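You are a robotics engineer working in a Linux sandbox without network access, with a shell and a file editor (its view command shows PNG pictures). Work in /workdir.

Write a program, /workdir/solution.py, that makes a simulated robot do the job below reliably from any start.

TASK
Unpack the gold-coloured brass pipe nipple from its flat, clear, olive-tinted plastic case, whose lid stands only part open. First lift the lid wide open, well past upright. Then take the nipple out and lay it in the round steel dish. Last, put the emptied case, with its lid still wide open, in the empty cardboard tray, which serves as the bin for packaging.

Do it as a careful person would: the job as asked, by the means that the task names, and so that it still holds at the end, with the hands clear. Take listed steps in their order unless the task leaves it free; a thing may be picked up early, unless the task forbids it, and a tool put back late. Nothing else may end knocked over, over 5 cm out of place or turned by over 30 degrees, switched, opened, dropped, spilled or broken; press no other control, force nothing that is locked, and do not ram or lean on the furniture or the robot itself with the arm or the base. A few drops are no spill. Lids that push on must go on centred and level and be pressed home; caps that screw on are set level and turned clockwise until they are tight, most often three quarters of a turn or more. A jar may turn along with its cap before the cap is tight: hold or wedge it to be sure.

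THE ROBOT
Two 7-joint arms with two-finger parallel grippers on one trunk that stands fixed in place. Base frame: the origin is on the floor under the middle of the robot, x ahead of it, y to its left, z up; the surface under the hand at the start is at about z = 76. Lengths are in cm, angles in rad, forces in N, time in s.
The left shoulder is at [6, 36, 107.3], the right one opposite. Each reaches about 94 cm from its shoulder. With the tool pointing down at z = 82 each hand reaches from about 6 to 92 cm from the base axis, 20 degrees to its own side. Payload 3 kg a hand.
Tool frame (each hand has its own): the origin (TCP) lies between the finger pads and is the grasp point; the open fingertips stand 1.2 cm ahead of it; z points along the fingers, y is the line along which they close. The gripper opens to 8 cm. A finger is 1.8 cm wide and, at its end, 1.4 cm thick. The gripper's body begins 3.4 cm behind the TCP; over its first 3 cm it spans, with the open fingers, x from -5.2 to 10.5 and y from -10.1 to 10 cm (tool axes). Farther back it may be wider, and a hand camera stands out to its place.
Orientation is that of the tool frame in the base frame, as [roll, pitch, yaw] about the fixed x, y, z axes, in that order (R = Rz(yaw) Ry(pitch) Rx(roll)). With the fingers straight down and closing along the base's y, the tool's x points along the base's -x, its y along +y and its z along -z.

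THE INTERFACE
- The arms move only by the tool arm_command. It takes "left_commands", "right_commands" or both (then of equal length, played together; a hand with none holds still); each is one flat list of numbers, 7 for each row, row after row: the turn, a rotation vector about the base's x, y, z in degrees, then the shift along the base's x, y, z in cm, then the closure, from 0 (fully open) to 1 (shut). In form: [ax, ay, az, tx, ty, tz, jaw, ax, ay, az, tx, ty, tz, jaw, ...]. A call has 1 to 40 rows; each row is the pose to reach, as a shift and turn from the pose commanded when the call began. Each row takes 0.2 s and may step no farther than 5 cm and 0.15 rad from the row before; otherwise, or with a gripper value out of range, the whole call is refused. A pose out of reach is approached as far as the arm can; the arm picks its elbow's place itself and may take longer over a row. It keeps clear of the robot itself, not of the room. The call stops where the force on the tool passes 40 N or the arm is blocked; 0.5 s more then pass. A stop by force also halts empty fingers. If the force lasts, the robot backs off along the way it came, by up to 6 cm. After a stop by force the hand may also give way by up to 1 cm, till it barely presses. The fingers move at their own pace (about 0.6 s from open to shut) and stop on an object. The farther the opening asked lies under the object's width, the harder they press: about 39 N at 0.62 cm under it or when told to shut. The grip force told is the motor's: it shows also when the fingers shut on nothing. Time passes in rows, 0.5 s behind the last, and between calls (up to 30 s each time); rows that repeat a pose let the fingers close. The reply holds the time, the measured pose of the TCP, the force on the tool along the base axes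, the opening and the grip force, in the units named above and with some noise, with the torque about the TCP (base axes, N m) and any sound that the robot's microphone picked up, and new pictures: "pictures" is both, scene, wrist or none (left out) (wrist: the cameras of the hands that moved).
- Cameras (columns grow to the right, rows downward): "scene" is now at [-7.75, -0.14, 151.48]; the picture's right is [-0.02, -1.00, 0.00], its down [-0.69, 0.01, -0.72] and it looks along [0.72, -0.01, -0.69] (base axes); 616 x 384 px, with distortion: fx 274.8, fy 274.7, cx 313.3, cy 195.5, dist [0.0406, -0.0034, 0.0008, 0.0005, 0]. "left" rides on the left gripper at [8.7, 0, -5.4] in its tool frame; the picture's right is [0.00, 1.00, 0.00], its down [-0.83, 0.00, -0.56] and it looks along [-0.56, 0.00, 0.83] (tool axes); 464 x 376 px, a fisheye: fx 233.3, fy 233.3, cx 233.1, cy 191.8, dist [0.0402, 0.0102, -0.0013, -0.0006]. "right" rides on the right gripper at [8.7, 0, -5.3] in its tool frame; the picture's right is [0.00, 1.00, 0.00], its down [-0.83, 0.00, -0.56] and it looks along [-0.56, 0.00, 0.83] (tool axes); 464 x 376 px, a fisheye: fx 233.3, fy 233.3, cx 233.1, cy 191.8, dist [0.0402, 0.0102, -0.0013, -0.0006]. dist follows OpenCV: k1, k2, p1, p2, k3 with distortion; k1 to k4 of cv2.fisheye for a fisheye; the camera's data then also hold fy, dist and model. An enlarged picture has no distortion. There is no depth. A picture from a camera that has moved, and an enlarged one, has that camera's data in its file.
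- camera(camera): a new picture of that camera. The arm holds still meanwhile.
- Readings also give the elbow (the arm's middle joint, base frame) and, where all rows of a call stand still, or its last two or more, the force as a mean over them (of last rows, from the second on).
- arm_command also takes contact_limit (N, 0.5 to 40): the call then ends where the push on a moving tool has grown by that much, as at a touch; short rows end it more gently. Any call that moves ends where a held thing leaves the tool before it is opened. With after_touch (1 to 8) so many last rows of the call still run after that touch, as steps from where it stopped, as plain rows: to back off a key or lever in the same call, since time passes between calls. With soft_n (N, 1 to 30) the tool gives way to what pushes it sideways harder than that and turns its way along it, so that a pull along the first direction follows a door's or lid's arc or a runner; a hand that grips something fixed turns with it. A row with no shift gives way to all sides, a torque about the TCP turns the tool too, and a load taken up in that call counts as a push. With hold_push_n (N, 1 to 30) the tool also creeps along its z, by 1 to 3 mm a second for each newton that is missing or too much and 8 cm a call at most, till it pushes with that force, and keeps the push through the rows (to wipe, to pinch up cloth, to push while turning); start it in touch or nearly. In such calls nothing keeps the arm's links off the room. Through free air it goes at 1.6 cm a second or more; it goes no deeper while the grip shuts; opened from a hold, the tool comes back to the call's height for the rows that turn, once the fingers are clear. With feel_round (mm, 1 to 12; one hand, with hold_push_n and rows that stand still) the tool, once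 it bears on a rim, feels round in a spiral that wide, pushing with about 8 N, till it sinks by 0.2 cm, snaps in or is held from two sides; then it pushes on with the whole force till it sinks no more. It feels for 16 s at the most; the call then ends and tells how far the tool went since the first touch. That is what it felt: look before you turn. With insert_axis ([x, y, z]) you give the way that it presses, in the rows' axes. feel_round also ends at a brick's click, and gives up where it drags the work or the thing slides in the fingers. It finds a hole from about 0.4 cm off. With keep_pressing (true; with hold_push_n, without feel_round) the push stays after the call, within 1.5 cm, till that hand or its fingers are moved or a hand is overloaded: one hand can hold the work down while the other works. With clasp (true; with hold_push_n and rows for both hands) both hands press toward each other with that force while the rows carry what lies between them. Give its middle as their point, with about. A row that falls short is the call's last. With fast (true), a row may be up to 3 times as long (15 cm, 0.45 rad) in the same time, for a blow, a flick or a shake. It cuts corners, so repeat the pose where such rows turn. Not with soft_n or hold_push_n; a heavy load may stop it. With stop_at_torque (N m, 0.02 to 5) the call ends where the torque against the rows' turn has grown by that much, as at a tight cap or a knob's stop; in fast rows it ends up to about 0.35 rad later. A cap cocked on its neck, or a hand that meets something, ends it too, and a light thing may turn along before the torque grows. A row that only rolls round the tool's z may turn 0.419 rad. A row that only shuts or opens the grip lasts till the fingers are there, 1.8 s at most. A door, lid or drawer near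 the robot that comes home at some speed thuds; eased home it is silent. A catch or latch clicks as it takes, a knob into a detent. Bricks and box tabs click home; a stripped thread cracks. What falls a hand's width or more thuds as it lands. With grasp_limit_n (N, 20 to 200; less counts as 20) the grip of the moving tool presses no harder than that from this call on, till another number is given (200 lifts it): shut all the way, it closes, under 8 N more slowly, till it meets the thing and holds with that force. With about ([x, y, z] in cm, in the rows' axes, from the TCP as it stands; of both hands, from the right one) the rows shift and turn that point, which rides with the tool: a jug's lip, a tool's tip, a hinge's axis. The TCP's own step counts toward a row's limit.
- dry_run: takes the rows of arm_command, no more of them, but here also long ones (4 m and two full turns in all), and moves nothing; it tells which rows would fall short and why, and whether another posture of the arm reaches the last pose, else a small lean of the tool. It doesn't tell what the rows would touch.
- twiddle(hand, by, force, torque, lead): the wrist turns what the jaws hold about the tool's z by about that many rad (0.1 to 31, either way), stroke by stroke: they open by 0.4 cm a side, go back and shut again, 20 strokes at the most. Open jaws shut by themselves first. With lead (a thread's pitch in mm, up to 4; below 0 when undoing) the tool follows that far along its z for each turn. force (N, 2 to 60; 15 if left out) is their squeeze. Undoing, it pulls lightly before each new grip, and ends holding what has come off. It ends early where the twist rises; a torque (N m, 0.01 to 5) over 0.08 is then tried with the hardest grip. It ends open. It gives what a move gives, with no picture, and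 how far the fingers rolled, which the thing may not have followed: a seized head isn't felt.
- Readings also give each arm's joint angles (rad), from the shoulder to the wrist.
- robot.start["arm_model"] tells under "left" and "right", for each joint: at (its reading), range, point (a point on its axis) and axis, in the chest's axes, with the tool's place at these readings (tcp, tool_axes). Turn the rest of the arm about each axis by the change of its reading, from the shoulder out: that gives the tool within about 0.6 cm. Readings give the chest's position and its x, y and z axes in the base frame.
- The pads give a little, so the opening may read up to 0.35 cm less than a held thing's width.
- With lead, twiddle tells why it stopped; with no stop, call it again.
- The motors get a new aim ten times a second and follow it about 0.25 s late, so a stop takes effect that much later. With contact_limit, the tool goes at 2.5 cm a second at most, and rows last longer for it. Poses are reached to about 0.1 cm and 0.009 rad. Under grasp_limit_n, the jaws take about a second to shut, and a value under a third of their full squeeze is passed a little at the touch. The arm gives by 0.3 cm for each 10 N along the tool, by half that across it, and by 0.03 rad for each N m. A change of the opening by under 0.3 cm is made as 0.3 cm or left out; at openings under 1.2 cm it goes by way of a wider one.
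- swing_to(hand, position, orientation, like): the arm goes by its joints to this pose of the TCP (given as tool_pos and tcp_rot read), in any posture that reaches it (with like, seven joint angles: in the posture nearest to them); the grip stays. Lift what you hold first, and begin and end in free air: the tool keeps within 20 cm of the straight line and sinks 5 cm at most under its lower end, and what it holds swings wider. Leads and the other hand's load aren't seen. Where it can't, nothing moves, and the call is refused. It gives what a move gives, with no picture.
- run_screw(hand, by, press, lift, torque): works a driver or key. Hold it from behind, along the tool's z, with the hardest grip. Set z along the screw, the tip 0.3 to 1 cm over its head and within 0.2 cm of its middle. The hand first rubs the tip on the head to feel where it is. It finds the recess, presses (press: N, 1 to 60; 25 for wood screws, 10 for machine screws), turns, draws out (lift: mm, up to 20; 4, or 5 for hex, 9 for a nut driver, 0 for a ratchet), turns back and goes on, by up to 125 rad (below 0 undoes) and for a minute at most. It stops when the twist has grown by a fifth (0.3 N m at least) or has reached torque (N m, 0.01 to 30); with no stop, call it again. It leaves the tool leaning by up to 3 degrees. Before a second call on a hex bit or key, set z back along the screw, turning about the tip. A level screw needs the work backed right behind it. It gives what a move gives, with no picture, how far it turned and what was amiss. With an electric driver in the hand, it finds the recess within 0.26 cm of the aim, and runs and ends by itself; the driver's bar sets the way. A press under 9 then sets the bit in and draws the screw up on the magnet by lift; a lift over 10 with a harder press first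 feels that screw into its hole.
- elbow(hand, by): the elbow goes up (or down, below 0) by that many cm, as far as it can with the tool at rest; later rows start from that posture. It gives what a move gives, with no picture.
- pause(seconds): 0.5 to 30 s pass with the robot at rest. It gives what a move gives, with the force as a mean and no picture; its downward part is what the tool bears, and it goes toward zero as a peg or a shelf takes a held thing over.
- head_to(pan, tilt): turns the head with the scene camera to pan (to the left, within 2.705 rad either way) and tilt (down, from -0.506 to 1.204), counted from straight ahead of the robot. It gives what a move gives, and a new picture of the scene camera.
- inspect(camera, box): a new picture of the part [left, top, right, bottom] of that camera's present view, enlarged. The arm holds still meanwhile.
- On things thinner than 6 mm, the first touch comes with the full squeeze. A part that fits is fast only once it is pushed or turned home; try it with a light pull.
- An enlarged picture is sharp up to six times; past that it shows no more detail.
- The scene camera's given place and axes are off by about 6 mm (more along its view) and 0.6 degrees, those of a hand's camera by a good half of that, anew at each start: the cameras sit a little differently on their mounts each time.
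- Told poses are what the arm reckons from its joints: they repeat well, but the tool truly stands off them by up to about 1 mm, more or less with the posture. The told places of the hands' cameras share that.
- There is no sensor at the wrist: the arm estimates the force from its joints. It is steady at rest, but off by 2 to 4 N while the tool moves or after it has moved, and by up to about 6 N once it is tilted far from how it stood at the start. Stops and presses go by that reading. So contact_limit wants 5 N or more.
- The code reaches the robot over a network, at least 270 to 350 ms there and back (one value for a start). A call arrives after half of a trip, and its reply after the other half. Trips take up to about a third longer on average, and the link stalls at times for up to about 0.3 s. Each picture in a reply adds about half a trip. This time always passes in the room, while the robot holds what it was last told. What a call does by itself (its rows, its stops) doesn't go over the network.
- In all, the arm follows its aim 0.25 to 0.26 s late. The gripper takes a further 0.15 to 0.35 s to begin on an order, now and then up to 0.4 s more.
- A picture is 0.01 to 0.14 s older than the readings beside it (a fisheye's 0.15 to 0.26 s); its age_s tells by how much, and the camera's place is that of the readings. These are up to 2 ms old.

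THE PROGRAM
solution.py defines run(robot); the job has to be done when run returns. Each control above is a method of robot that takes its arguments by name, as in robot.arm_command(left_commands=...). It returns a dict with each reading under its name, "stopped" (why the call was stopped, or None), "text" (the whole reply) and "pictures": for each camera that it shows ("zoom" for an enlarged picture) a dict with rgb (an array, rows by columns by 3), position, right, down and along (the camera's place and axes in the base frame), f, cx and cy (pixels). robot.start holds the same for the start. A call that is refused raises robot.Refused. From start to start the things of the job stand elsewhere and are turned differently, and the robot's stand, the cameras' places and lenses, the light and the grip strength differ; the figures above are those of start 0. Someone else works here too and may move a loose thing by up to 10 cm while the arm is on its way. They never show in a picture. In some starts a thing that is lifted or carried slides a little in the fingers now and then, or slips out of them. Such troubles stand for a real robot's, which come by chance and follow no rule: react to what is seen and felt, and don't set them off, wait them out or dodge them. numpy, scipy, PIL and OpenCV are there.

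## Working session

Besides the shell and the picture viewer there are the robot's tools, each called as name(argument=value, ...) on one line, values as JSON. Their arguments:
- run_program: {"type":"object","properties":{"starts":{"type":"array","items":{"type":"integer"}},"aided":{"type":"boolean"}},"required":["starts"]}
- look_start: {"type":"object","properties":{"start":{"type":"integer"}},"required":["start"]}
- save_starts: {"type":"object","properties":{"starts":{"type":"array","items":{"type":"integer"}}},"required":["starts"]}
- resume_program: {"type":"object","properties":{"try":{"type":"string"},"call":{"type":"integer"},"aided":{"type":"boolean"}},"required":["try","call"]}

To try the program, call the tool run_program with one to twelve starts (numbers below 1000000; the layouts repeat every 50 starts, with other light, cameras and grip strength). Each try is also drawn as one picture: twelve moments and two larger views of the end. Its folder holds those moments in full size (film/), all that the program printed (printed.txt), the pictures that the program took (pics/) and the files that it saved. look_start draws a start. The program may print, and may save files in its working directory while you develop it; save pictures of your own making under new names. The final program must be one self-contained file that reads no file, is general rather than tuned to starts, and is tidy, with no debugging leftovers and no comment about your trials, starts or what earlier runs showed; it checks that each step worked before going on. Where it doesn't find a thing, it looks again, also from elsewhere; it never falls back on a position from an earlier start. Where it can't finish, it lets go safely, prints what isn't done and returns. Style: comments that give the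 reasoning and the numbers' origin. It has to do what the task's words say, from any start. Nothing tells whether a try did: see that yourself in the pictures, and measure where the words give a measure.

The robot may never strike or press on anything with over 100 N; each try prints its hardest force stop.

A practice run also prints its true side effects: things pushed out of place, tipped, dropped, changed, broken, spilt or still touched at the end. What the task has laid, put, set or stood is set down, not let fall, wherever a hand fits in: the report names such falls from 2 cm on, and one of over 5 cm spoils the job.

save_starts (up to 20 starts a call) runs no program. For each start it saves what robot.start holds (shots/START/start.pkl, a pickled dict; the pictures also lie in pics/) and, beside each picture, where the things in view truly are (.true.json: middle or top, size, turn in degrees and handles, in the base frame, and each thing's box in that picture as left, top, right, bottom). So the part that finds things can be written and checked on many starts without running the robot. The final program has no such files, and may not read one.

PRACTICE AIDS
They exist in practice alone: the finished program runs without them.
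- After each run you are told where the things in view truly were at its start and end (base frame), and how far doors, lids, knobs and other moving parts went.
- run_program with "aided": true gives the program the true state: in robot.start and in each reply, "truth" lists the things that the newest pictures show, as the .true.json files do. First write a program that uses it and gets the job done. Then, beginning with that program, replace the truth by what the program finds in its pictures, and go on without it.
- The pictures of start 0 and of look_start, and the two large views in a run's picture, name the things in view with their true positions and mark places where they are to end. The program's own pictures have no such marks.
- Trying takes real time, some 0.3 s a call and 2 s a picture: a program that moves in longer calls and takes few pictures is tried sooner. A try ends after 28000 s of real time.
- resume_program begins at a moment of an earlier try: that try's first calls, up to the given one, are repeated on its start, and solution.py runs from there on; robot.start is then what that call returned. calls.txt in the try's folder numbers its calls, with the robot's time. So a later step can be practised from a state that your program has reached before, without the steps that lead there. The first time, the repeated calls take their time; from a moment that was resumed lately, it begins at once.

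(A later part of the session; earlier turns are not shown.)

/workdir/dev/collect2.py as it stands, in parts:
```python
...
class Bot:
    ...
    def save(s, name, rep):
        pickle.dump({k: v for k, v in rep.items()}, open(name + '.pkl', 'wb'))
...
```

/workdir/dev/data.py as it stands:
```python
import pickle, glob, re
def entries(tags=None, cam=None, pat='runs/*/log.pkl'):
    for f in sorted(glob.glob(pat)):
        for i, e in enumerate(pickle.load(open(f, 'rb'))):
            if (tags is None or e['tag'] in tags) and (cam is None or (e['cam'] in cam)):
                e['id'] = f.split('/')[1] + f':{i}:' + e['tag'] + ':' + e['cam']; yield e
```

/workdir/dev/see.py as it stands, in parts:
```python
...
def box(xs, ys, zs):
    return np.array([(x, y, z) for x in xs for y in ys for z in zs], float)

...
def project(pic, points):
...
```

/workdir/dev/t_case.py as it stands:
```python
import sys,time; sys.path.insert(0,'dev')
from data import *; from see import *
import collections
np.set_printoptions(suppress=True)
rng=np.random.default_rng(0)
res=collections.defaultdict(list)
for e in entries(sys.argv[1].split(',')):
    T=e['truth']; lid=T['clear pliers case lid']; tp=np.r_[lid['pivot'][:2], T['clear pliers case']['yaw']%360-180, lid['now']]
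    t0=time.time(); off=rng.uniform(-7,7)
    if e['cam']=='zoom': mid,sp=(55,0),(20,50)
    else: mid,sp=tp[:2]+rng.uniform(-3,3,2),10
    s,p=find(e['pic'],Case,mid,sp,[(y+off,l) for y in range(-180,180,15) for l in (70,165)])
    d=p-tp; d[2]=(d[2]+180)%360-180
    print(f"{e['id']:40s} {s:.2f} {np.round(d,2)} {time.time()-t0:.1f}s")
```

View /workdir/pics/fing.png

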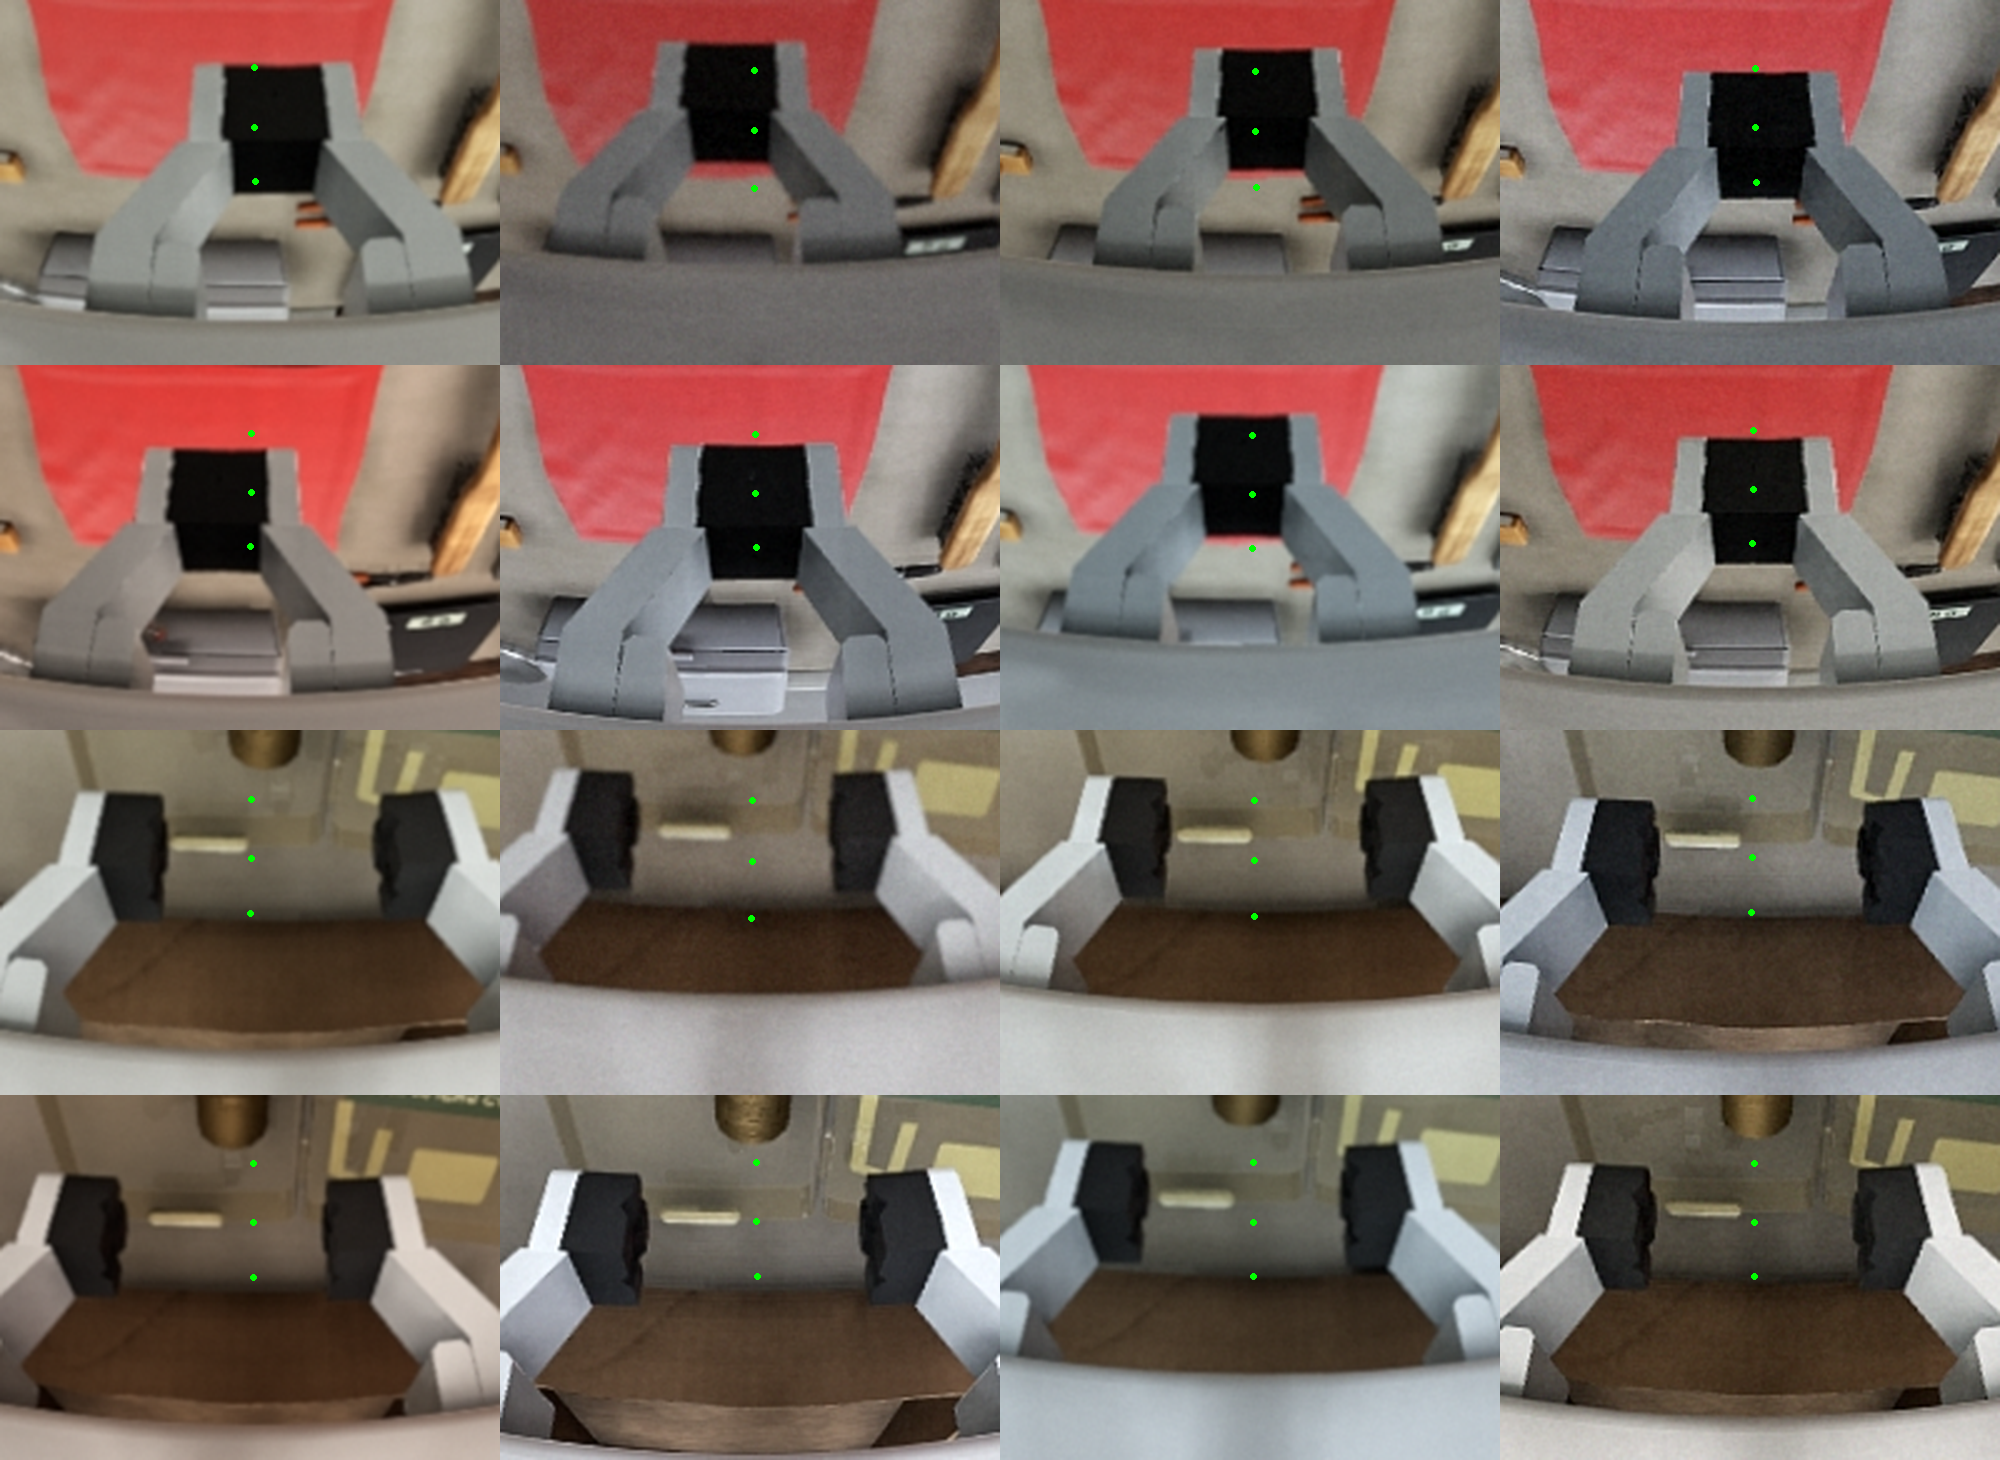

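```bash
cd /workdir && cat >> dev/see.py <<'E'

PAD = dict(x=0.9, y0=0.0, y1=0.95, z0=-1.0, z1=1.2)
def mount_error(pic, tcp, axes, opening):
    darkness = -np.log(cv2.GaussianBlur(pic['rgb'].max(-1).astype(np.float32), (0, 0), 1) + 20)
    middles, spots, scores = [], [], []
    for side in (-1, 1):
        pad = tcp + box((-PAD['x'], PAD['x']), side * (opening / 2 + np.array([PAD['y0'], PAD['y1']])), (PAD['z0'], PAD['z1'])) @ axes.T
        outline = project(pic, pad)
        low, high = outline.min(0).astype(int) - 5, outline.max(0).astype(int) + 7
        drawn = np.zeros((high - low)[::-1], np.uint8)
        cv2.fillConvexPoly(drawn, cv2.convexHull(np.round((outline - low) * 16).astype(np.int32)), 255, cv2.LINE_AA, 4)
        region = darkness[low[1] - 30:high[1] + 30, low[0] - 30:high[0] + 30]
        _, score, _, corner = cv2.minMaxLoc(cv2.matchTemplate(region, drawn.astype(np.float32), cv2.TM_CCOEFF_NORMED))
        scores.append(score)
        middles.append(pad.mean(0))
        spots.append(project(pic, pad.mean(0)) + corner - 30)
    miss = lambda shift: (project(pic, np.array(middles) - axes @ shift) - spots).ravel()
    fit = optimize.least_squares(miss, np.zeros(3))
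    return fit.x, min(scores), abs(fit.fun).max()
E
cat > dev/t_cal.py <<'E'
import sys,time; sys.path.insert(0,'dev')
from data import *; from see import *
np.set_printoptions(suppress=True)
import collections
S=collections.defaultdict(list)
for e in entries(['open_high','nipple_low','in_dish','in_tray','empty_low']):
    h=e['cam']; r=e['read']
    x,s,m=mount_error(e['pic'],np.array(r[h+'_tool_pos']),Rotation.from_euler('xyz',r[h+'_tcp_rot']).as_matrix(),r[h+'_opening'])
    S[e['id'].split(':')[0],h].append(f"{r[h+'_opening']:.1f}: {np.round(x,2)} {s:.2f} {m:.1f}")
for k,v in S.items(): print(k,' | '.join(v))
E
python dev/t_cal.py
```

```text
('007_start1', 'left') 8.0: [ 0.91 -0.37 -0.8 ] 0.72 1.6 | 3.8: [ 0.06 -0.36 -0.2 ] 0.66 0.6 | 4.5: [ 0.01 -0.29 -0.48] 0.71 6.7
('007_start1', 'right') 3.0: [-0.49  0.59  0.15] 0.73 5.9 | 8.0: [-0.46  0.55  0.17] 0.74 5.9
('007_start2', 'left') 8.0: [ 0.11  0.45 -1.09] 0.64 4.3 | 3.8: [ 0.77  0.42 -1.07] 0.56 0.1 | 4.5: [ 0.74  0.51 -1.45] 0.62 5.5
('007_start2', 'right') 3.0: [ 0.24  0.15 -0.07] 0.66 8.4 | 3.0: [ 0.27  0.19 -0.04] 0.66 8.3 | 3.0: [ 0.37  0.17 -0.1 ] 0.66 8.3
('007_start3', 'left') 8.0: [ 0.17 -0.19 -0.83] 0.65 4.8 | 3.8: [ 0.78 -0.24 -0.95] 0.61 0.2 | 4.5: [ 0.81 -0.17 -1.55] 0.62 7.4
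('007_start3', 'right') 3.0: [ 0.74  0.09 -1.39] 0.58 11.4 | 8.0: [ 0.88  0.04 -1.42] 0.55 8.4
('007_start4', 'left') 8.0: [ 0.03 -0.06 -0.22] 0.71 2.6 | 3.8: [ 0.47 -0.11 -0.19] 0.66 0.1 | 4.5: [ 0.31 -0.07 -0.84] 0.70 0.6
('007_start4', 'right') 3.0: [-0.43  0.03  0.32] 0.76 6.0 | 8.0: [-0.25  0.07  0.44] 0.67 0.2
('007_start5', 'left') 8.0: [ 0.29  0.55 -0.42] 0.66 3.0 | 3.8: [ 0.88  0.6  -0.33] 0.60 2.3 | 4.5: [ 0.84  0.67 -0.68] 0.69 5.3
('007_start5', 'right') 3.0: [-0.22 -0.41 -0.41] 0.69 6.9 | 8.0: [-0.17 -0.5  -0.42] 0.69 6.5
('007_start6', 'left') 7.9: [-0.46  0.03  0.21] 0.79 0.9 | 3.8: [-0.17  0.03 -0.05] 0.67 3.0 | 4.5: [-0.25  0.02 -0.15] 0.73 0.0
('007_start6', 'right') 3.0: [ 0.11  0.08 -0.39] 0.66 8.9 | 8.0: [ 0.21  0.04 -0.46] 0.63 7.4
('009_start10', 'left') 8.0: [ 0.02  0.27 -0.81] 0.66 2.6 | 3.8: [ 0.65  0.2  -0.81] 0.61 0.8 | 4.5: [ 0.45  0.23 -1.54] 0.66 1.3
('009_start10', 'right') 2.0: [-0.08 -0.09  0.33] 0.65 1.4 | 8.0: [-0.04 -0.06  0.19] 0.49 3.1
('009_start11', 'left') 7.9: [ 0.18  0.07 -0.49] 0.69 4.4 | 3.8: [ 0.58 -0.01 -0.73] 0.59 4.5 | 4.5: [ 0.51  0.06 -0.64] 0.68 6.6
('009_start11', 'right') 2.0: [-0.46  0.26 -0.49] 0.57 1.7 | 8.0: [-0.14  0.26 -0.23] 0.64 3.5
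('009_start12', 'left') 8.0: [0.01 0.2  0.02] 0.74 1.1 | 3.8: [0.4  0.2  0.32] 0.66 0.7 | 4.5: [0.29 0.26 0.08] 0.74 5.4
('009_start12', 'right') 1.9: [ 0.43 -0.22  0.02] 0.63 0.3 | 8.0: [ 0.62 -0.16 -0.28] 0.54 2.8
('009_start13', 'left') 8.0: [ 0.24 -0.26 -0.68] 0.66 5.5 | 3.8: [ 0.77 -0.29 -0.68] 0.62 1.8 | 4.5: [ 0.76 -0.31 -1.37] 0.66 0.7
('009_start13', 'right') 2.0: [-0.5  -0.31  0.1 ] 0.68 0.2 | 8.0: [-0.35 -0.26 -0.05] 0.65 4.0
('009_start14', 'left') 7.9: [ 0.16  0.09 -0.25] 0.70 3.3 | 3.8: [ 0.67  0.09 -0.13] 0.62 0.4 | 4.5: [ 0.69  0.17 -0.56] 0.71 6.2
('009_start14', 'right') 2.0: [-0.85  0.02  0.11] 0.61 1.0 | 8.0: [-0.72  0.05  0.16] 0.54 1.4
('009_start7', 'left') 8.0: [-0.25 -0.36 -0.02] 0.74 1.3 | 3.8: [ 0.04 -0.43 -0.07] 0.66 2.5 | 4.5: [ 0.1  -0.48 -0.49] 0.67 0.6
('009_start7', 'right') 1.9: [-0.33 -0.   -0.35] 0.62 1.0 | 8.0: [ 0.15  0.07 -0.53] 0.62 5.7
('009_start8', 'left') 8.0: [ 0.16  0.16 -0.5 ] 0.68 2.7 | 3.8: [ 0.62  0.14 -0.51] 0.62 0.2 | 4.5: [ 0.6   0.23 -0.96] 0.67 7.3
('009_start8', 'right') 2.0: [ 0.04  0.03 -0.18] 0.58 2.0 | 8.0: [ 0.33  0.06 -0.14] 0.51 2.4
('009_start9', 'left') 8.0: [ 0.01  0.13 -0.06] 0.72 1.7 | 3.8: [ 0.38  0.16 -0.  ] 0.62 0.3 | 4.5: [ 0.17  0.23 -0.19] 0.72 6.8
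('009_start9', 'right') 2.0: [ 0.32 -0.55  0.19] 0.64 3.0 | 8.0: [ 0.43 -0.46  0.07] 0.56 4.5
```

```bash
cd /workdir && cat > dev/v_pad.py <<'E'
import sys; sys.path.insert(0,'dev')
from data import *; from see import *
from PIL import Image, ImageDraw
ims=[]
for run in ['007_start4','009_start9','007_start6']:
  for e in list(entries(['open_high','in_dish','in_tray'],pat=f'runs/{run}/log.pkl')):
    p=e['pic']; h=e['cam']; R=Rotation.from_euler('xyz',e['read'][h+'_tcp_rot']).as_matrix(); t=np.array(e['read'][h+'_tool_pos']); w=e['read'][h+'_opening']
    im=Image.fromarray(p['rgb']).crop((102,230,362,340)).resize((1040,440),Image.LANCZOS); d=ImageDraw.Draw(im)
    for side in (-1,1):
        uv=project(p,t+box((-PAD['x'],PAD['x']),side*(w/2+np.array([PAD['y0'],PAD['y1']])),(PAD['z0'],PAD['z1']))@R.T)
        hl=cv2.convexHull(uv.astype(np.float32))[:,0]
        d.polygon([((u+.5-102)*4,(v+.5-230)*4) for u,v in hl],outline='lime')
    ims.append(im)
W=Image.new('RGB',(2080,440*4))
for i,im in enumerate(ims[:8]): W.paste(im,((i%2)*1040,(i//2)*440))
W.save('pics/fing.png')
E
python dev/v_pad.py
```

```text
(no output)
```

View /workdir/pics/fing.png

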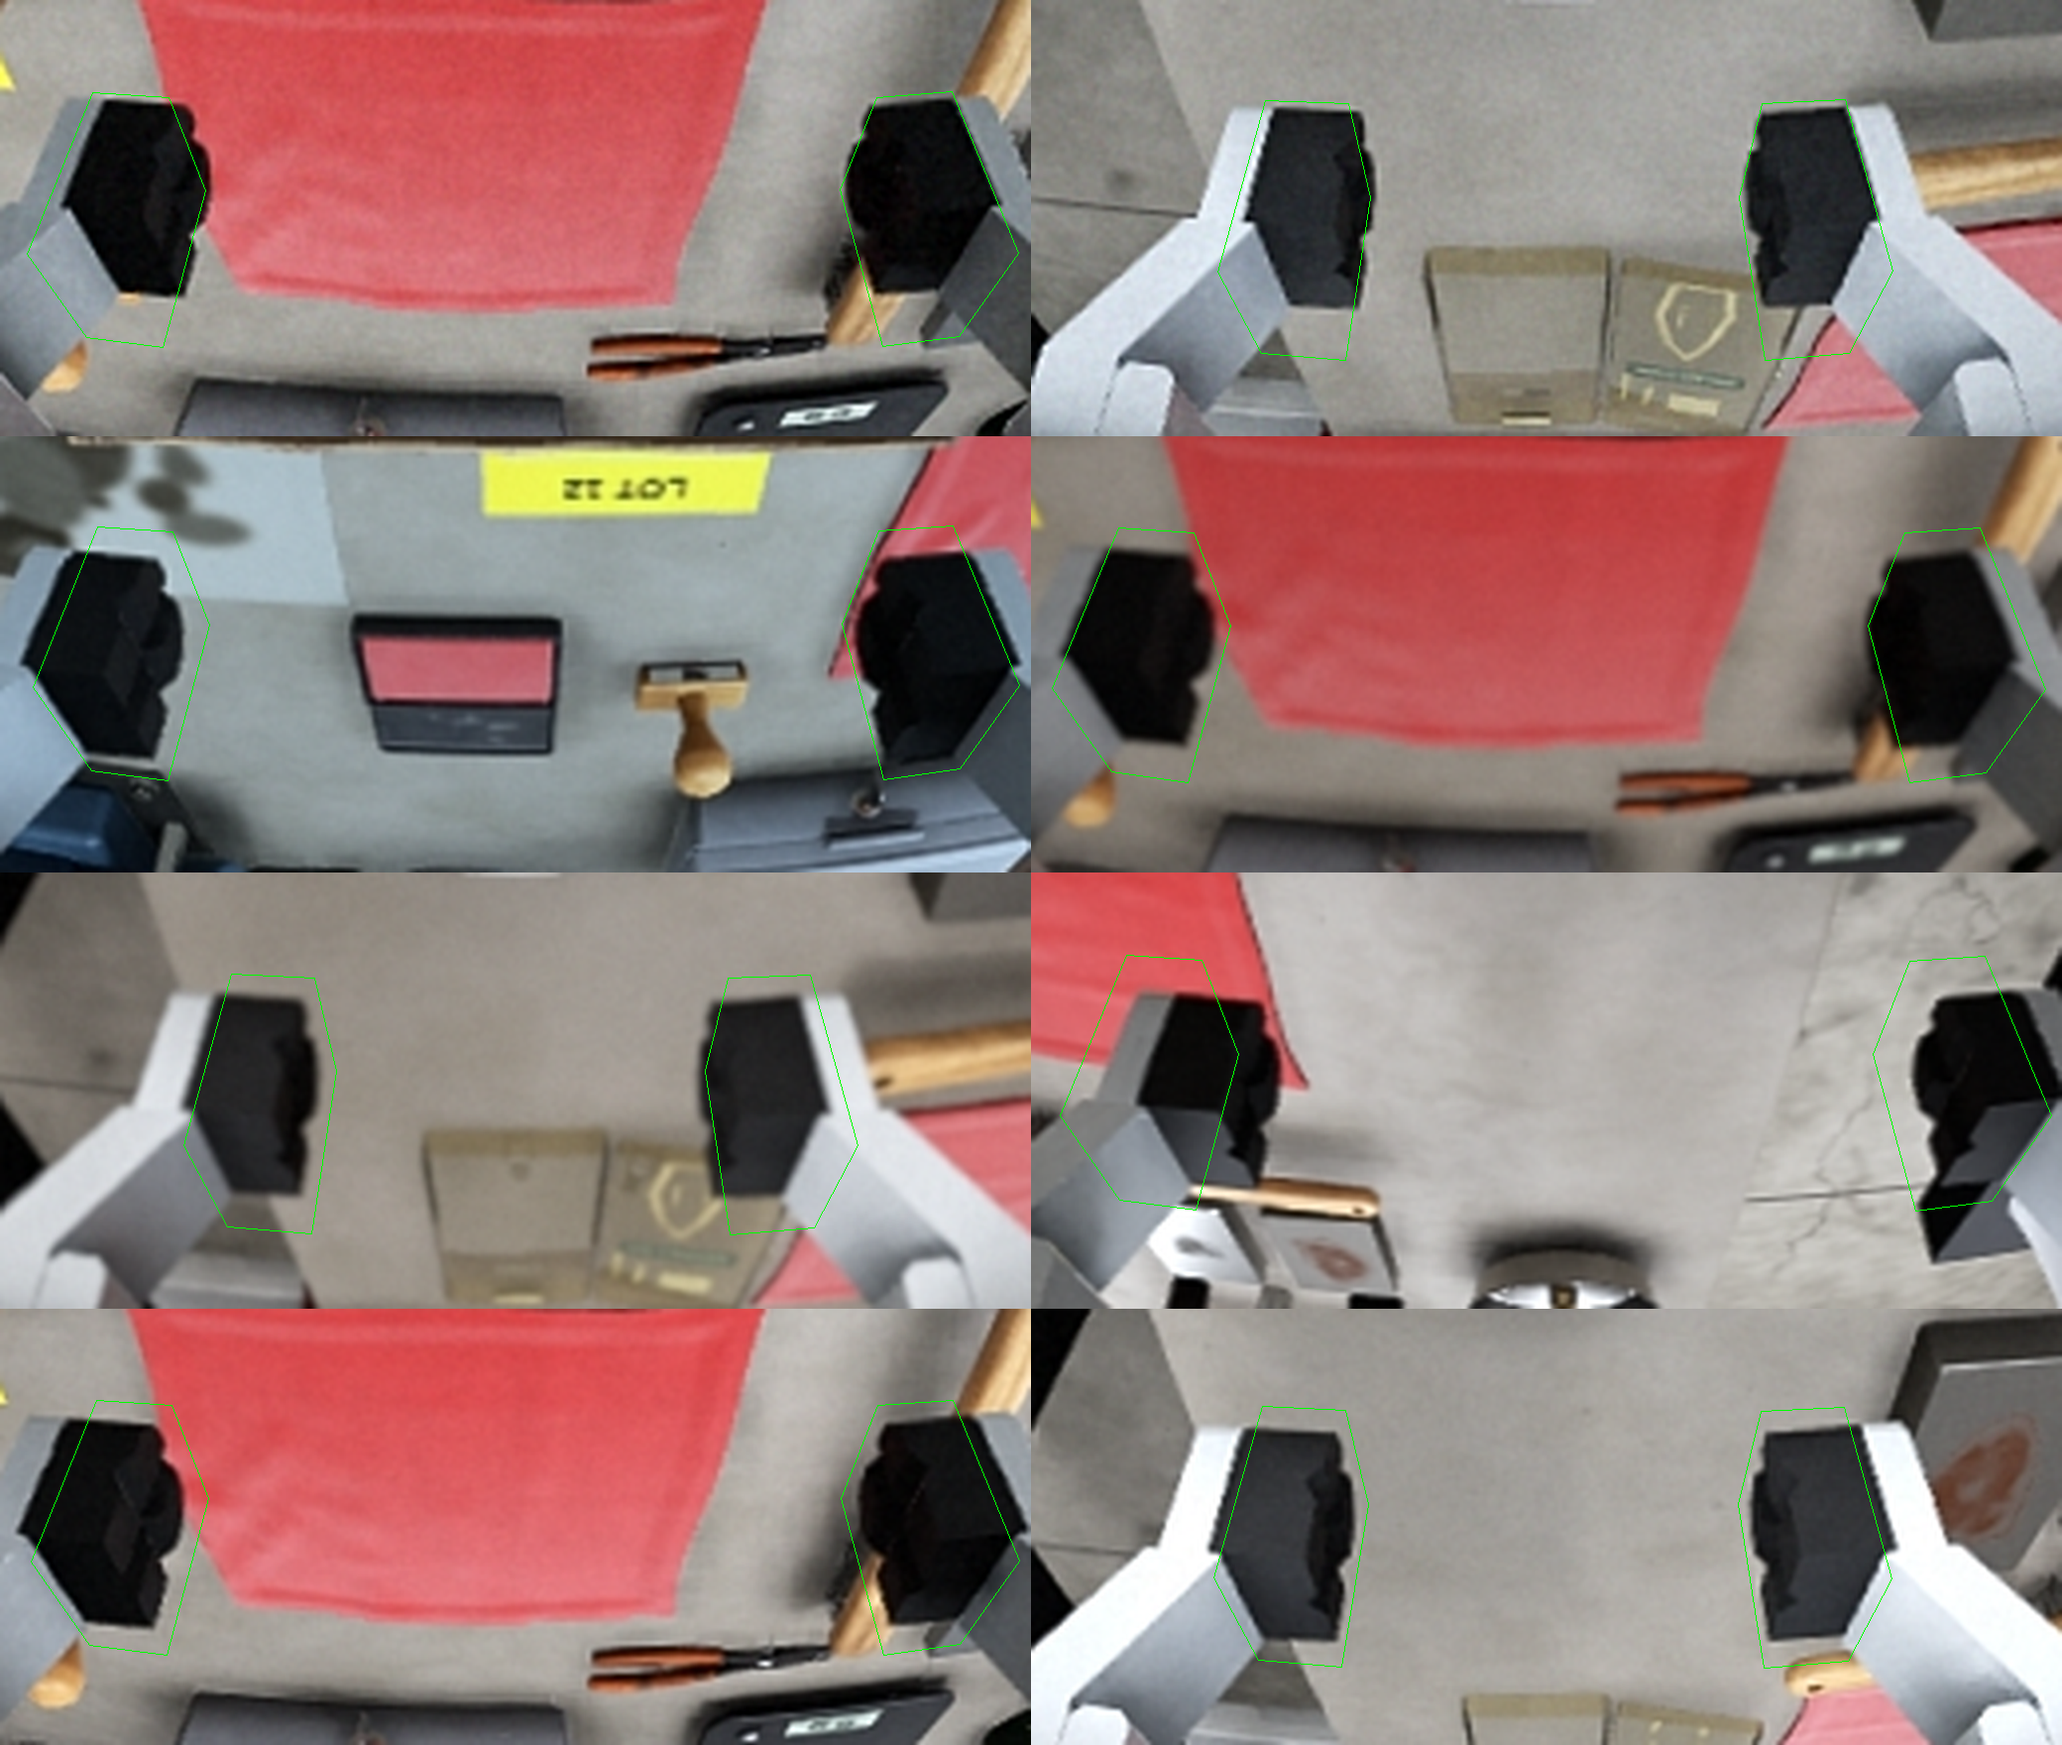

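```bash
cd /workdir && cat > dev/t_cal2.py <<'E'
import sys,time; sys.path.insert(0,'dev')
from data import *; import see; from see import *
np.set_printoptions(suppress=True)
es=list(entries(['open_high','nipple_low','in_dish','in_tray','empty_low']))
def allr():
    out=[]
    for e in es:
        h=e['cam']; r=e['read']
        x,s,m=mount_error(e['pic'],np.array(r[h+'_tool_pos']),Rotation.from_euler('xyz',r[h+'_tcp_rot']).as_matrix(),r[h+'_opening']); out.append([*x,s,m])
    return np.array(out)
for x in (0.8,0.9):
  for z0 in (-0.5,-0.35,-0.2):
    for y0,y1 in ((0,0.95),(0.05,0.95),(0,0.85)):
        PAD.update(x=x,z0=z0,y0=y0,y1=y1); o=allr(); print(dict(PAD), o.mean(0).round(2), o[:,3].min().round(2))
E
python dev/t_cal2.py
```

```text
{'x': 0.8, 'y0': 0, 'y1': 0.95, 'z0': -0.5, 'z1': 1.2} [ 0.14  0.02 -0.16  0.79  0.75] 0.6
{'x': 0.8, 'y0': 0.05, 'y1': 0.95, 'z0': -0.5, 'z1': 1.2} [ 0.22  0.02 -0.22  0.8   0.72] 0.63
{'x': 0.8, 'y0': 0, 'y1': 0.85, 'z0': -0.5, 'z1': 1.2} [-0.03  0.02 -0.07  0.81  0.74] 0.62
{'x': 0.8, 'y0': 0, 'y1': 0.95, 'z0': -0.35, 'z1': 1.2} [ 0.15  0.02 -0.09  0.82  0.44] 0.62
{'x': 0.8, 'y0': 0.05, 'y1': 0.95, 'z0': -0.35, 'z1': 1.2} [ 0.22  0.02 -0.15  0.83  0.42] 0.64
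{'x': 0.8, 'y0': 0, 'y1': 0.85, 'z0': -0.35, 'z1': 1.2} [-0.03  0.02  0.01  0.84  0.42] 0.67
{'x': 0.8, 'y0': 0, 'y1': 0.95, 'z0': -0.2, 'z1': 1.2} [ 0.14  0.02 -0.02  0.84  0.33] 0.64
{'x': 0.8, 'y0': 0.05, 'y1': 0.95, 'z0': -0.2, 'z1': 1.2} [ 0.22  0.02 -0.08  0.85  0.33] 0.66
{'x': 0.8, 'y0': 0, 'y1': 0.85, 'z0': -0.2, 'z1': 1.2} [-0.03  0.02  0.08  0.85  0.32] 0.67
{'x': 0.9, 'y0': 0, 'y1': 0.95, 'z0': -0.5, 'z1': 1.2} [ 0.21  0.02 -0.18  0.76  0.97] 0.59
{'x': 0.9, 'y0': 0.05, 'y1': 0.95, 'z0': -0.5, 'z1': 1.2} [ 0.28  0.02 -0.24  0.77  0.99] 0.6
{'x': 0.9, 'y0': 0, 'y1': 0.85, 'z0': -0.5, 'z1': 1.2} [ 0.01  0.02 -0.08  0.79  0.94] 0.61
{'x': 0.9, 'y0': 0, 'y1': 0.95, 'z0': -0.35, 'z1': 1.2} [ 0.21  0.02 -0.11  0.79  0.68] 0.61
{'x': 0.9, 'y0': 0.05, 'y1': 0.95, 'z0': -0.35, 'z1': 1.2} [ 0.28  0.02 -0.16  0.81  0.65] 0.63
{'x': 0.9, 'y0': 0, 'y1': 0.85, 'z0': -0.35, 'z1': 1.2} [0.02 0.02 0.   0.82 0.69] 0.65
{'x': 0.9, 'y0': 0, 'y1': 0.95, 'z0': -0.2, 'z1': 1.2} [ 0.21  0.02 -0.04  0.82  0.41] 0.61
{'x': 0.9, 'y0': 0.05, 'y1': 0.95, 'z0': -0.2, 'z1': 1.2} [ 0.28  0.02 -0.09  0.83  0.39] 0.64
{'x': 0.9, 'y0': 0, 'y1': 0.85, 'z0': -0.2, 'z1': 1.2} [0.02 0.02 0.08 0.84 0.43] 0.66
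```

```bash
cd /workdir && sed -i 's/^PAD = .*/PAD = dict(x=0.8, y0=0.05, y1=0.85, z0=-0.2, z1=1.15)/' dev/see.py && python dev/t_cal.py && cat > dev/cal.py <<'E'
from see import *
import collections
from data import entries
def calibrated(tags, pat='runs/*/log.pkl'):
    """entries with hand pictures corrected by the median of that run's pad measurements"""
    import glob
    for f in sorted(glob.glob(pat)):
        es=list(entries(pat=f)); S=collections.defaultdict(list)
        for e in es:
            if e['tag'] in ('open_high','nipple_low','in_dish','in_tray','empty_low'):
                h=e['cam']; r=e['read']
                x,s,m=mount_error(e['pic'],np.array(r[h+'_tool_pos']),Rotation.from_euler('xyz',r[h+'_tcp_rot']).as_matrix(),r[h+'_opening'])
                if s>0.75 and m<1.5: S[h]+= [x]*int(r[h+'_opening'])
        for e in es:
            if e['tag'] not in tags: continue
            h=e['cam']
            if h in ('left','right') and S[h]:
                e['pic']['position']=e['pic']['position']+Rotation.from_euler('xyz',e['read'][h+'_tcp_rot']).as_matrix()@np.median(S[h],0)
            yield e
E
sed -i 's/^for e in entries(/from cal import calibrated\nfor e in calibrated(/' dev/t_case.py
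python dev/t_case.py case_high,case_low,open_high,empty_low,in_tray | sort -t: -k3,3 -s
```

```text
('007_start1', 'left') 8.0: [ 0.91 -0.38 -0.69] 0.89 0.1 | 3.8: [-0.27 -0.36  0.  ] 0.82 0.1 | 4.5: [-0.17 -0.34 -0.04] 0.85 0.4
('007_start1', 'right') 3.0: [-0.64  0.62  0.61] 0.88 0.8 | 8.0: [-0.46  0.6   0.58] 0.85 0.2
('007_start2', 'left') 8.0: [ 0.22  0.44 -0.86] 0.88 0.3 | 3.8: [ 0.34  0.41 -0.96] 0.84 0.3 | 4.5: [ 0.38  0.41 -1.03] 0.91 0.1
('007_start2', 'right') 3.0: [0.35 0.16 0.2 ] 0.93 0.2 | 3.0: [0.36 0.2  0.22] 0.93 0.3 | 3.0: [0.26 0.18 0.28] 0.93 0.3
('007_start3', 'left') 8.0: [ 0.22 -0.24 -0.72] 0.90 0.1 | 3.8: [ 0.35 -0.24 -0.83] 0.83 0.3 | 4.5: [ 0.35 -0.22 -0.81] 0.91 0.2
('007_start3', 'right') 3.0: [ 0.56  0.16 -0.93] 0.86 0.4 | 8.0: [ 0.72  0.18 -1.02] 0.88 0.3
('007_start4', 'left') 8.0: [-0.02 -0.07  0.07] 0.88 0.1 | 3.8: [ 0.17 -0.14 -0.11] 0.84 0.2 | 4.5: [ 0.09 -0.07 -0.03] 0.92 0.6
('007_start4', 'right') 3.0: [-0.48  0.06  0.63] 0.84 0.1 | 8.0: [-0.37  0.07  0.65] 0.81 0.1
('007_start5', 'left') 8.0: [0.34 0.56 0.05] 0.92 0.0 | 3.8: [0.39 0.58 0.01] 0.82 0.4 | 4.5: [ 0.44  0.57 -0.02] 0.85 0.3
('007_start5', 'right') 3.0: [-0.41 -0.37  0.09] 0.88 0.2 | 8.0: [-0.31 -0.4   0.03] 0.88 0.2
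('007_start6', 'left') 7.9: [-0.56  0.05  0.67] 0.79 0.1 | 3.8: [-0.36  0.04  0.43] 0.71 0.6 | 4.5: [-0.28 -0.    0.43] 0.77 0.5
('007_start6', 'right') 3.0: [0.01 0.14 0.02] 0.93 0.4 | 8.0: [ 0.06  0.13 -0.02] 0.91 0.3
('009_start10', 'left') 8.0: [ 0.07  0.23 -0.52] 0.93 0.6 | 3.8: [ 0.21  0.19 -0.68] 0.81 0.7 | 4.5: [ 0.07  0.22 -0.58] 0.92 0.3
('009_start10', 'right') 2.0: [-0.35 -0.09  0.47] 0.86 0.6 | 8.0: [-0.2  -0.07  0.36] 0.73 0.1
('009_start11', 'left') 7.9: [0.1  0.08 0.02] 0.85 0.4 | 3.8: [ 0.2   0.   -0.08] 0.74 0.0 | 4.5: [ 0.18  0.   -0.07] 0.83 0.0
('009_start11', 'right') 2.0: [-0.5   0.25  0.34] 0.70 0.8 | 8.0: [-0.11  0.23  0.14] 0.84 0.6
('009_start12', 'left') 8.0: [-0.03  0.2   0.63] 0.87 0.6 | 3.8: [0.11 0.2  0.56] 0.80 0.3 | 4.5: [0.06 0.18 0.57] 0.86 0.2
('009_start12', 'right') 1.9: [ 0.39 -0.23 -0.07] 0.89 0.3 | 8.0: [ 0.46 -0.26 -0.21] 0.86 0.6
('009_start13', 'left') 8.0: [ 0.21 -0.26 -0.29] 0.89 0.1 | 3.8: [ 0.35 -0.26 -0.38] 0.82 0.3 | 4.5: [ 0.32 -0.31 -0.31] 0.92 0.1
('009_start13', 'right') 2.0: [-0.57 -0.33  0.68] 0.83 0.3 | 8.0: [-0.38 -0.34  0.41] 0.80 0.2
('009_start14', 'left') 7.9: [0.14 0.1  0.15] 0.89 0.3 | 3.8: [0.31 0.09 0.04] 0.81 0.4 | 4.5: [0.29 0.09 0.05] 0.88 0.4
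('009_start14', 'right') 2.0: [-1.18  0.03  0.75] 0.76 0.0 | 8.0: [-0.74  0.05  0.48] 0.71 0.1
('009_start7', 'left') 8.0: [-0.34 -0.36  0.38] 0.83 0.3 | 3.8: [-0.17 -0.42  0.25] 0.75 0.0 | 4.5: [-0.18 -0.44  0.31] 0.84 0.1
('009_start7', 'right') 1.9: [0.06 0.   0.07] 0.88 0.0 | 8.0: [ 0.26  0.02 -0.16] 0.84 0.5
('009_start8', 'left') 8.0: [ 0.13  0.13 -0.29] 0.92 0.3 | 3.8: [ 0.24  0.14 -0.33] 0.83 0.1 | 4.5: [ 0.2   0.14 -0.31] 0.91 0.2
('009_start8', 'right') 2.0: [ 0.16  0.02 -0.06] 0.78 0.0 | 8.0: [ 0.21 -0.   -0.12] 0.78 0.5
('009_start9', 'left') 8.0: [0.03 0.13 0.29] 0.89 0.2 | 3.8: [0.04 0.16 0.19] 0.82 0.2 | 4.5: [-0.09  0.16  0.28] 0.90 0.2
('009_start9', 'right') 2.0: [ 0.07 -0.54  0.33] 0.81 1.4 | 8.0: [ 0.31 -0.51  0.18] 0.81 0.0
007_start1:3:case_high:left              0.86 [-0.15 -0.48  0.37 -1.45] 0.6s
007_start2:3:case_high:left              0.79 [ 0.4  -0.27  1.62 -3.54] 0.5s
007_start3:3:case_high:left              0.84 [ 0.34  0.07  0.56 -2.26] 0.6s
007_start4:3:case_high:left              0.83 [ 0.43 -0.07  0.38 -2.42] 0.7s
007_start5:3:case_high:left              0.84 [ 0.46 -0.23  0.66 -2.78] 0.7s
007_start6:3:case_high:left              0.84 [ 0.62 -0.35  0.24 -4.27] 0.5s
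009_start10:3:case_high:left             0.84 [ 0.33 -0.2  -0.01 -2.25] 0.6s
009_start11:3:case_high:left             0.82 [ 0.33 -0.08  0.51 -2.58] 0.7s
009_start12:3:case_high:left             0.84 [ 0.54 -0.22  0.45 -2.63] 0.6s
009_start13:3:case_high:left             0.84 [ 0.38 -0.54  0.35 -2.85] 0.6s
009_start14:3:case_high:left             0.84 [ 0.27 -0.16  0.04 -2.72] 0.6s
009_start7:3:case_high:left              0.84 [ 0.39 -0.59  0.62 -2.53] 0.7s
009_start8:3:case_high:left              0.80 [ 0.3  -0.29  0.53 -2.54] 0.5s
009_start9:3:case_high:left              0.83 [ 0.3  -0.04  0.24 -2.53] 0.6s
007_start1:4:case_low:left               0.86 [-0.39 -0.15  0.56  2.51] 0.6s
007_start2:4:case_low:left               0.83 [ 0.1  -0.13  0.99  1.  ] 0.4s
007_start3:4:case_low:left               0.83 [ 0.19 -0.11  1.08  2.31] 0.7s
007_start4:4:case_low:left               0.81 [ 0.06 -0.04  0.83  0.33] 0.8s
007_start5:4:case_low:left               0.79 [ 0.25 -0.13  0.92  4.05] 0.8s
007_start6:4:case_low:left               0.81 [ 0.14 -0.09  0.92  1.3 ] 0.8s
009_start10:4:case_low:left              0.88 [ 0.03 -0.06  0.72  1.5 ] 0.8s
009_start11:4:case_low:left              0.81 [-0.    0.03  0.89  2.03] 0.8s
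009_start12:4:case_low:left              0.75 [ 0.35 -0.08  0.51  1.11] 0.9s
009_start13:4:case_low:left              0.85 [-0.05 -0.12  0.82  1.16] 0.8s
009_start14:4:case_low:left              0.81 [-0.03 -0.13  0.81  2.69] 1.0s
009_start7:4:case_low:left               0.81 [ 0.06 -0.24  1.27  3.71] 0.7s
009_start8:4:case_low:left               0.86 [-0.16 -0.23  1.28  0.69] 0.6s
009_start9:4:case_low:left               0.78 [ 0.18 -0.08  0.82  2.19] 0.5s
007_start1:14:empty_low:right            0.89 [ 0.06  0.53 -0.28  6.36] 0.5s
007_start2:14:empty_low:right            0.89 [0.17 0.23 0.07 5.91] 0.7s
007_start2:19:empty_low:right            0.89 [ 0.36  0.32 -0.52  5.93] 0.5s
007_start2:24:empty_low:right            0.89 [0.5  0.29 0.22 5.69] 0.7s
007_start3:14:empty_low:right            0.90 [-0.03  0.13  0.17  3.76] 0.7s
007_start4:14:empty_low:right            0.91 [ 0.13  0.16 -0.04  3.43] 0.7s
007_start5:14:empty_low:right            0.90 [0.25 0.08 0.47 4.26] 0.6s
007_start6:14:empty_low:right            0.91 [ 0.17 -0.05  0.23  4.01] 0.4s
009_start10:13:empty_low:right           0.83 [0.4  0.32 0.72 6.19] 0.8s
009_start11:13:empty_low:right           0.88 [0.34 0.23 1.12 4.11] 0.7s
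009_start12:13:empty_low:right           0.90 [0.31 0.16 1.47 5.52] 0.7s
009_start13:13:empty_low:right           0.91 [0.4  0.16 0.86 4.93] 0.6s
009_start14:13:empty_low:right           0.89 [0.39 0.5  1.25 6.96] 0.6s
009_start7:13:empty_low:right            0.89 [0.32 0.06 0.95 4.19] 0.7s
009_start8:13:empty_low:right            0.91 [0.29 0.26 1.15 4.88] 0.7s
009_start9:13:empty_low:right            0.90 [0.34 0.07 1.09 4.82] 0.5s
007_start1:18:in_tray:right              0.87 [ 0.18 -0.31  0.22  0.89] 0.4s
007_start3:18:in_tray:right              0.86 [ 0.16 -0.57  0.65 -1.42] 0.7s
007_start4:18:in_tray:right              0.89 [ 0.37 -0.51  0.42 -0.05] 0.7s
007_start5:18:in_tray:right              0.86 [ 0.35 -0.13  0.18  2.51] 0.5s
007_start6:18:in_tray:right              0.88 [ 0.44 -0.3   0.05  2.74] 0.5s
009_start10:17:in_tray:right             0.78 [ 0.26  0.22  0.38 16.65] 0.8s
009_start11:17:in_tray:right             0.81 [0.19 0.05 0.68 2.37] 0.8s
009_start12:17:in_tray:right             0.81 [0.3  0.21 0.58 0.88] 0.6s
009_start13:17:in_tray:right             0.83 [ 0.3   0.19 -0.32 -2.64] 0.6s
009_start14:17:in_tray:right             0.84 [0.45 0.4  0.55 6.34] 0.8s
009_start7:17:in_tray:right              0.82 [ 0.51  0.28  0.22 10.3 ] 0.6s
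009_start8:17:in_tray:right              0.81 [0.21 0.27 0.26 2.27] 0.7s
009_start9:17:in_tray:right              0.84 [ 0.13  0.04  0.48 15.98] 0.7s
007_start1:5:open_high:left              0.92 [-0.64  0.04  0.08 -0.71] 0.6s
007_start2:5:open_high:left              0.91 [0.12 0.13 0.62 6.19] 0.5s
007_start3:5:open_high:left              0.91 [-0.01  0.06  0.59  6.44] 0.5s
007_start4:5:open_high:left              0.92 [0.02 0.   0.06 4.77] 0.7s
007_start5:5:open_high:left              0.90 [0.15 0.02 0.51 7.14] 0.6s
007_start6:5:open_high:left              0.92 [ 0.2  -0.14  0.68  7.08] 0.6s
009_start10:5:open_high:left             0.91 [-0.11  0.12  0.2   6.67] 0.7s
009_start11:5:open_high:left             0.90 [-0.06  0.16  0.49  6.94] 0.6s
009_start12:5:open_high:left             0.91 [0.07 0.11 0.28 6.84] 0.7s
009_start13:5:open_high:left             0.92 [-0.08  0.05  0.55  5.64] 0.6s
009_start14:5:open_high:left             0.91 [ 0.06 -0.11  0.06  7.02] 0.7s
009_start7:5:open_high:left              0.91 [-0.13 -0.04  0.62  6.  ] 0.8s
009_start8:5:open_high:left              0.91 [ 0.1  -0.17  0.83  6.12] 0.6s
009_start9:5:open_high:left              0.91 [ 0.05 -0.    0.41  6.87] 0.6s
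```

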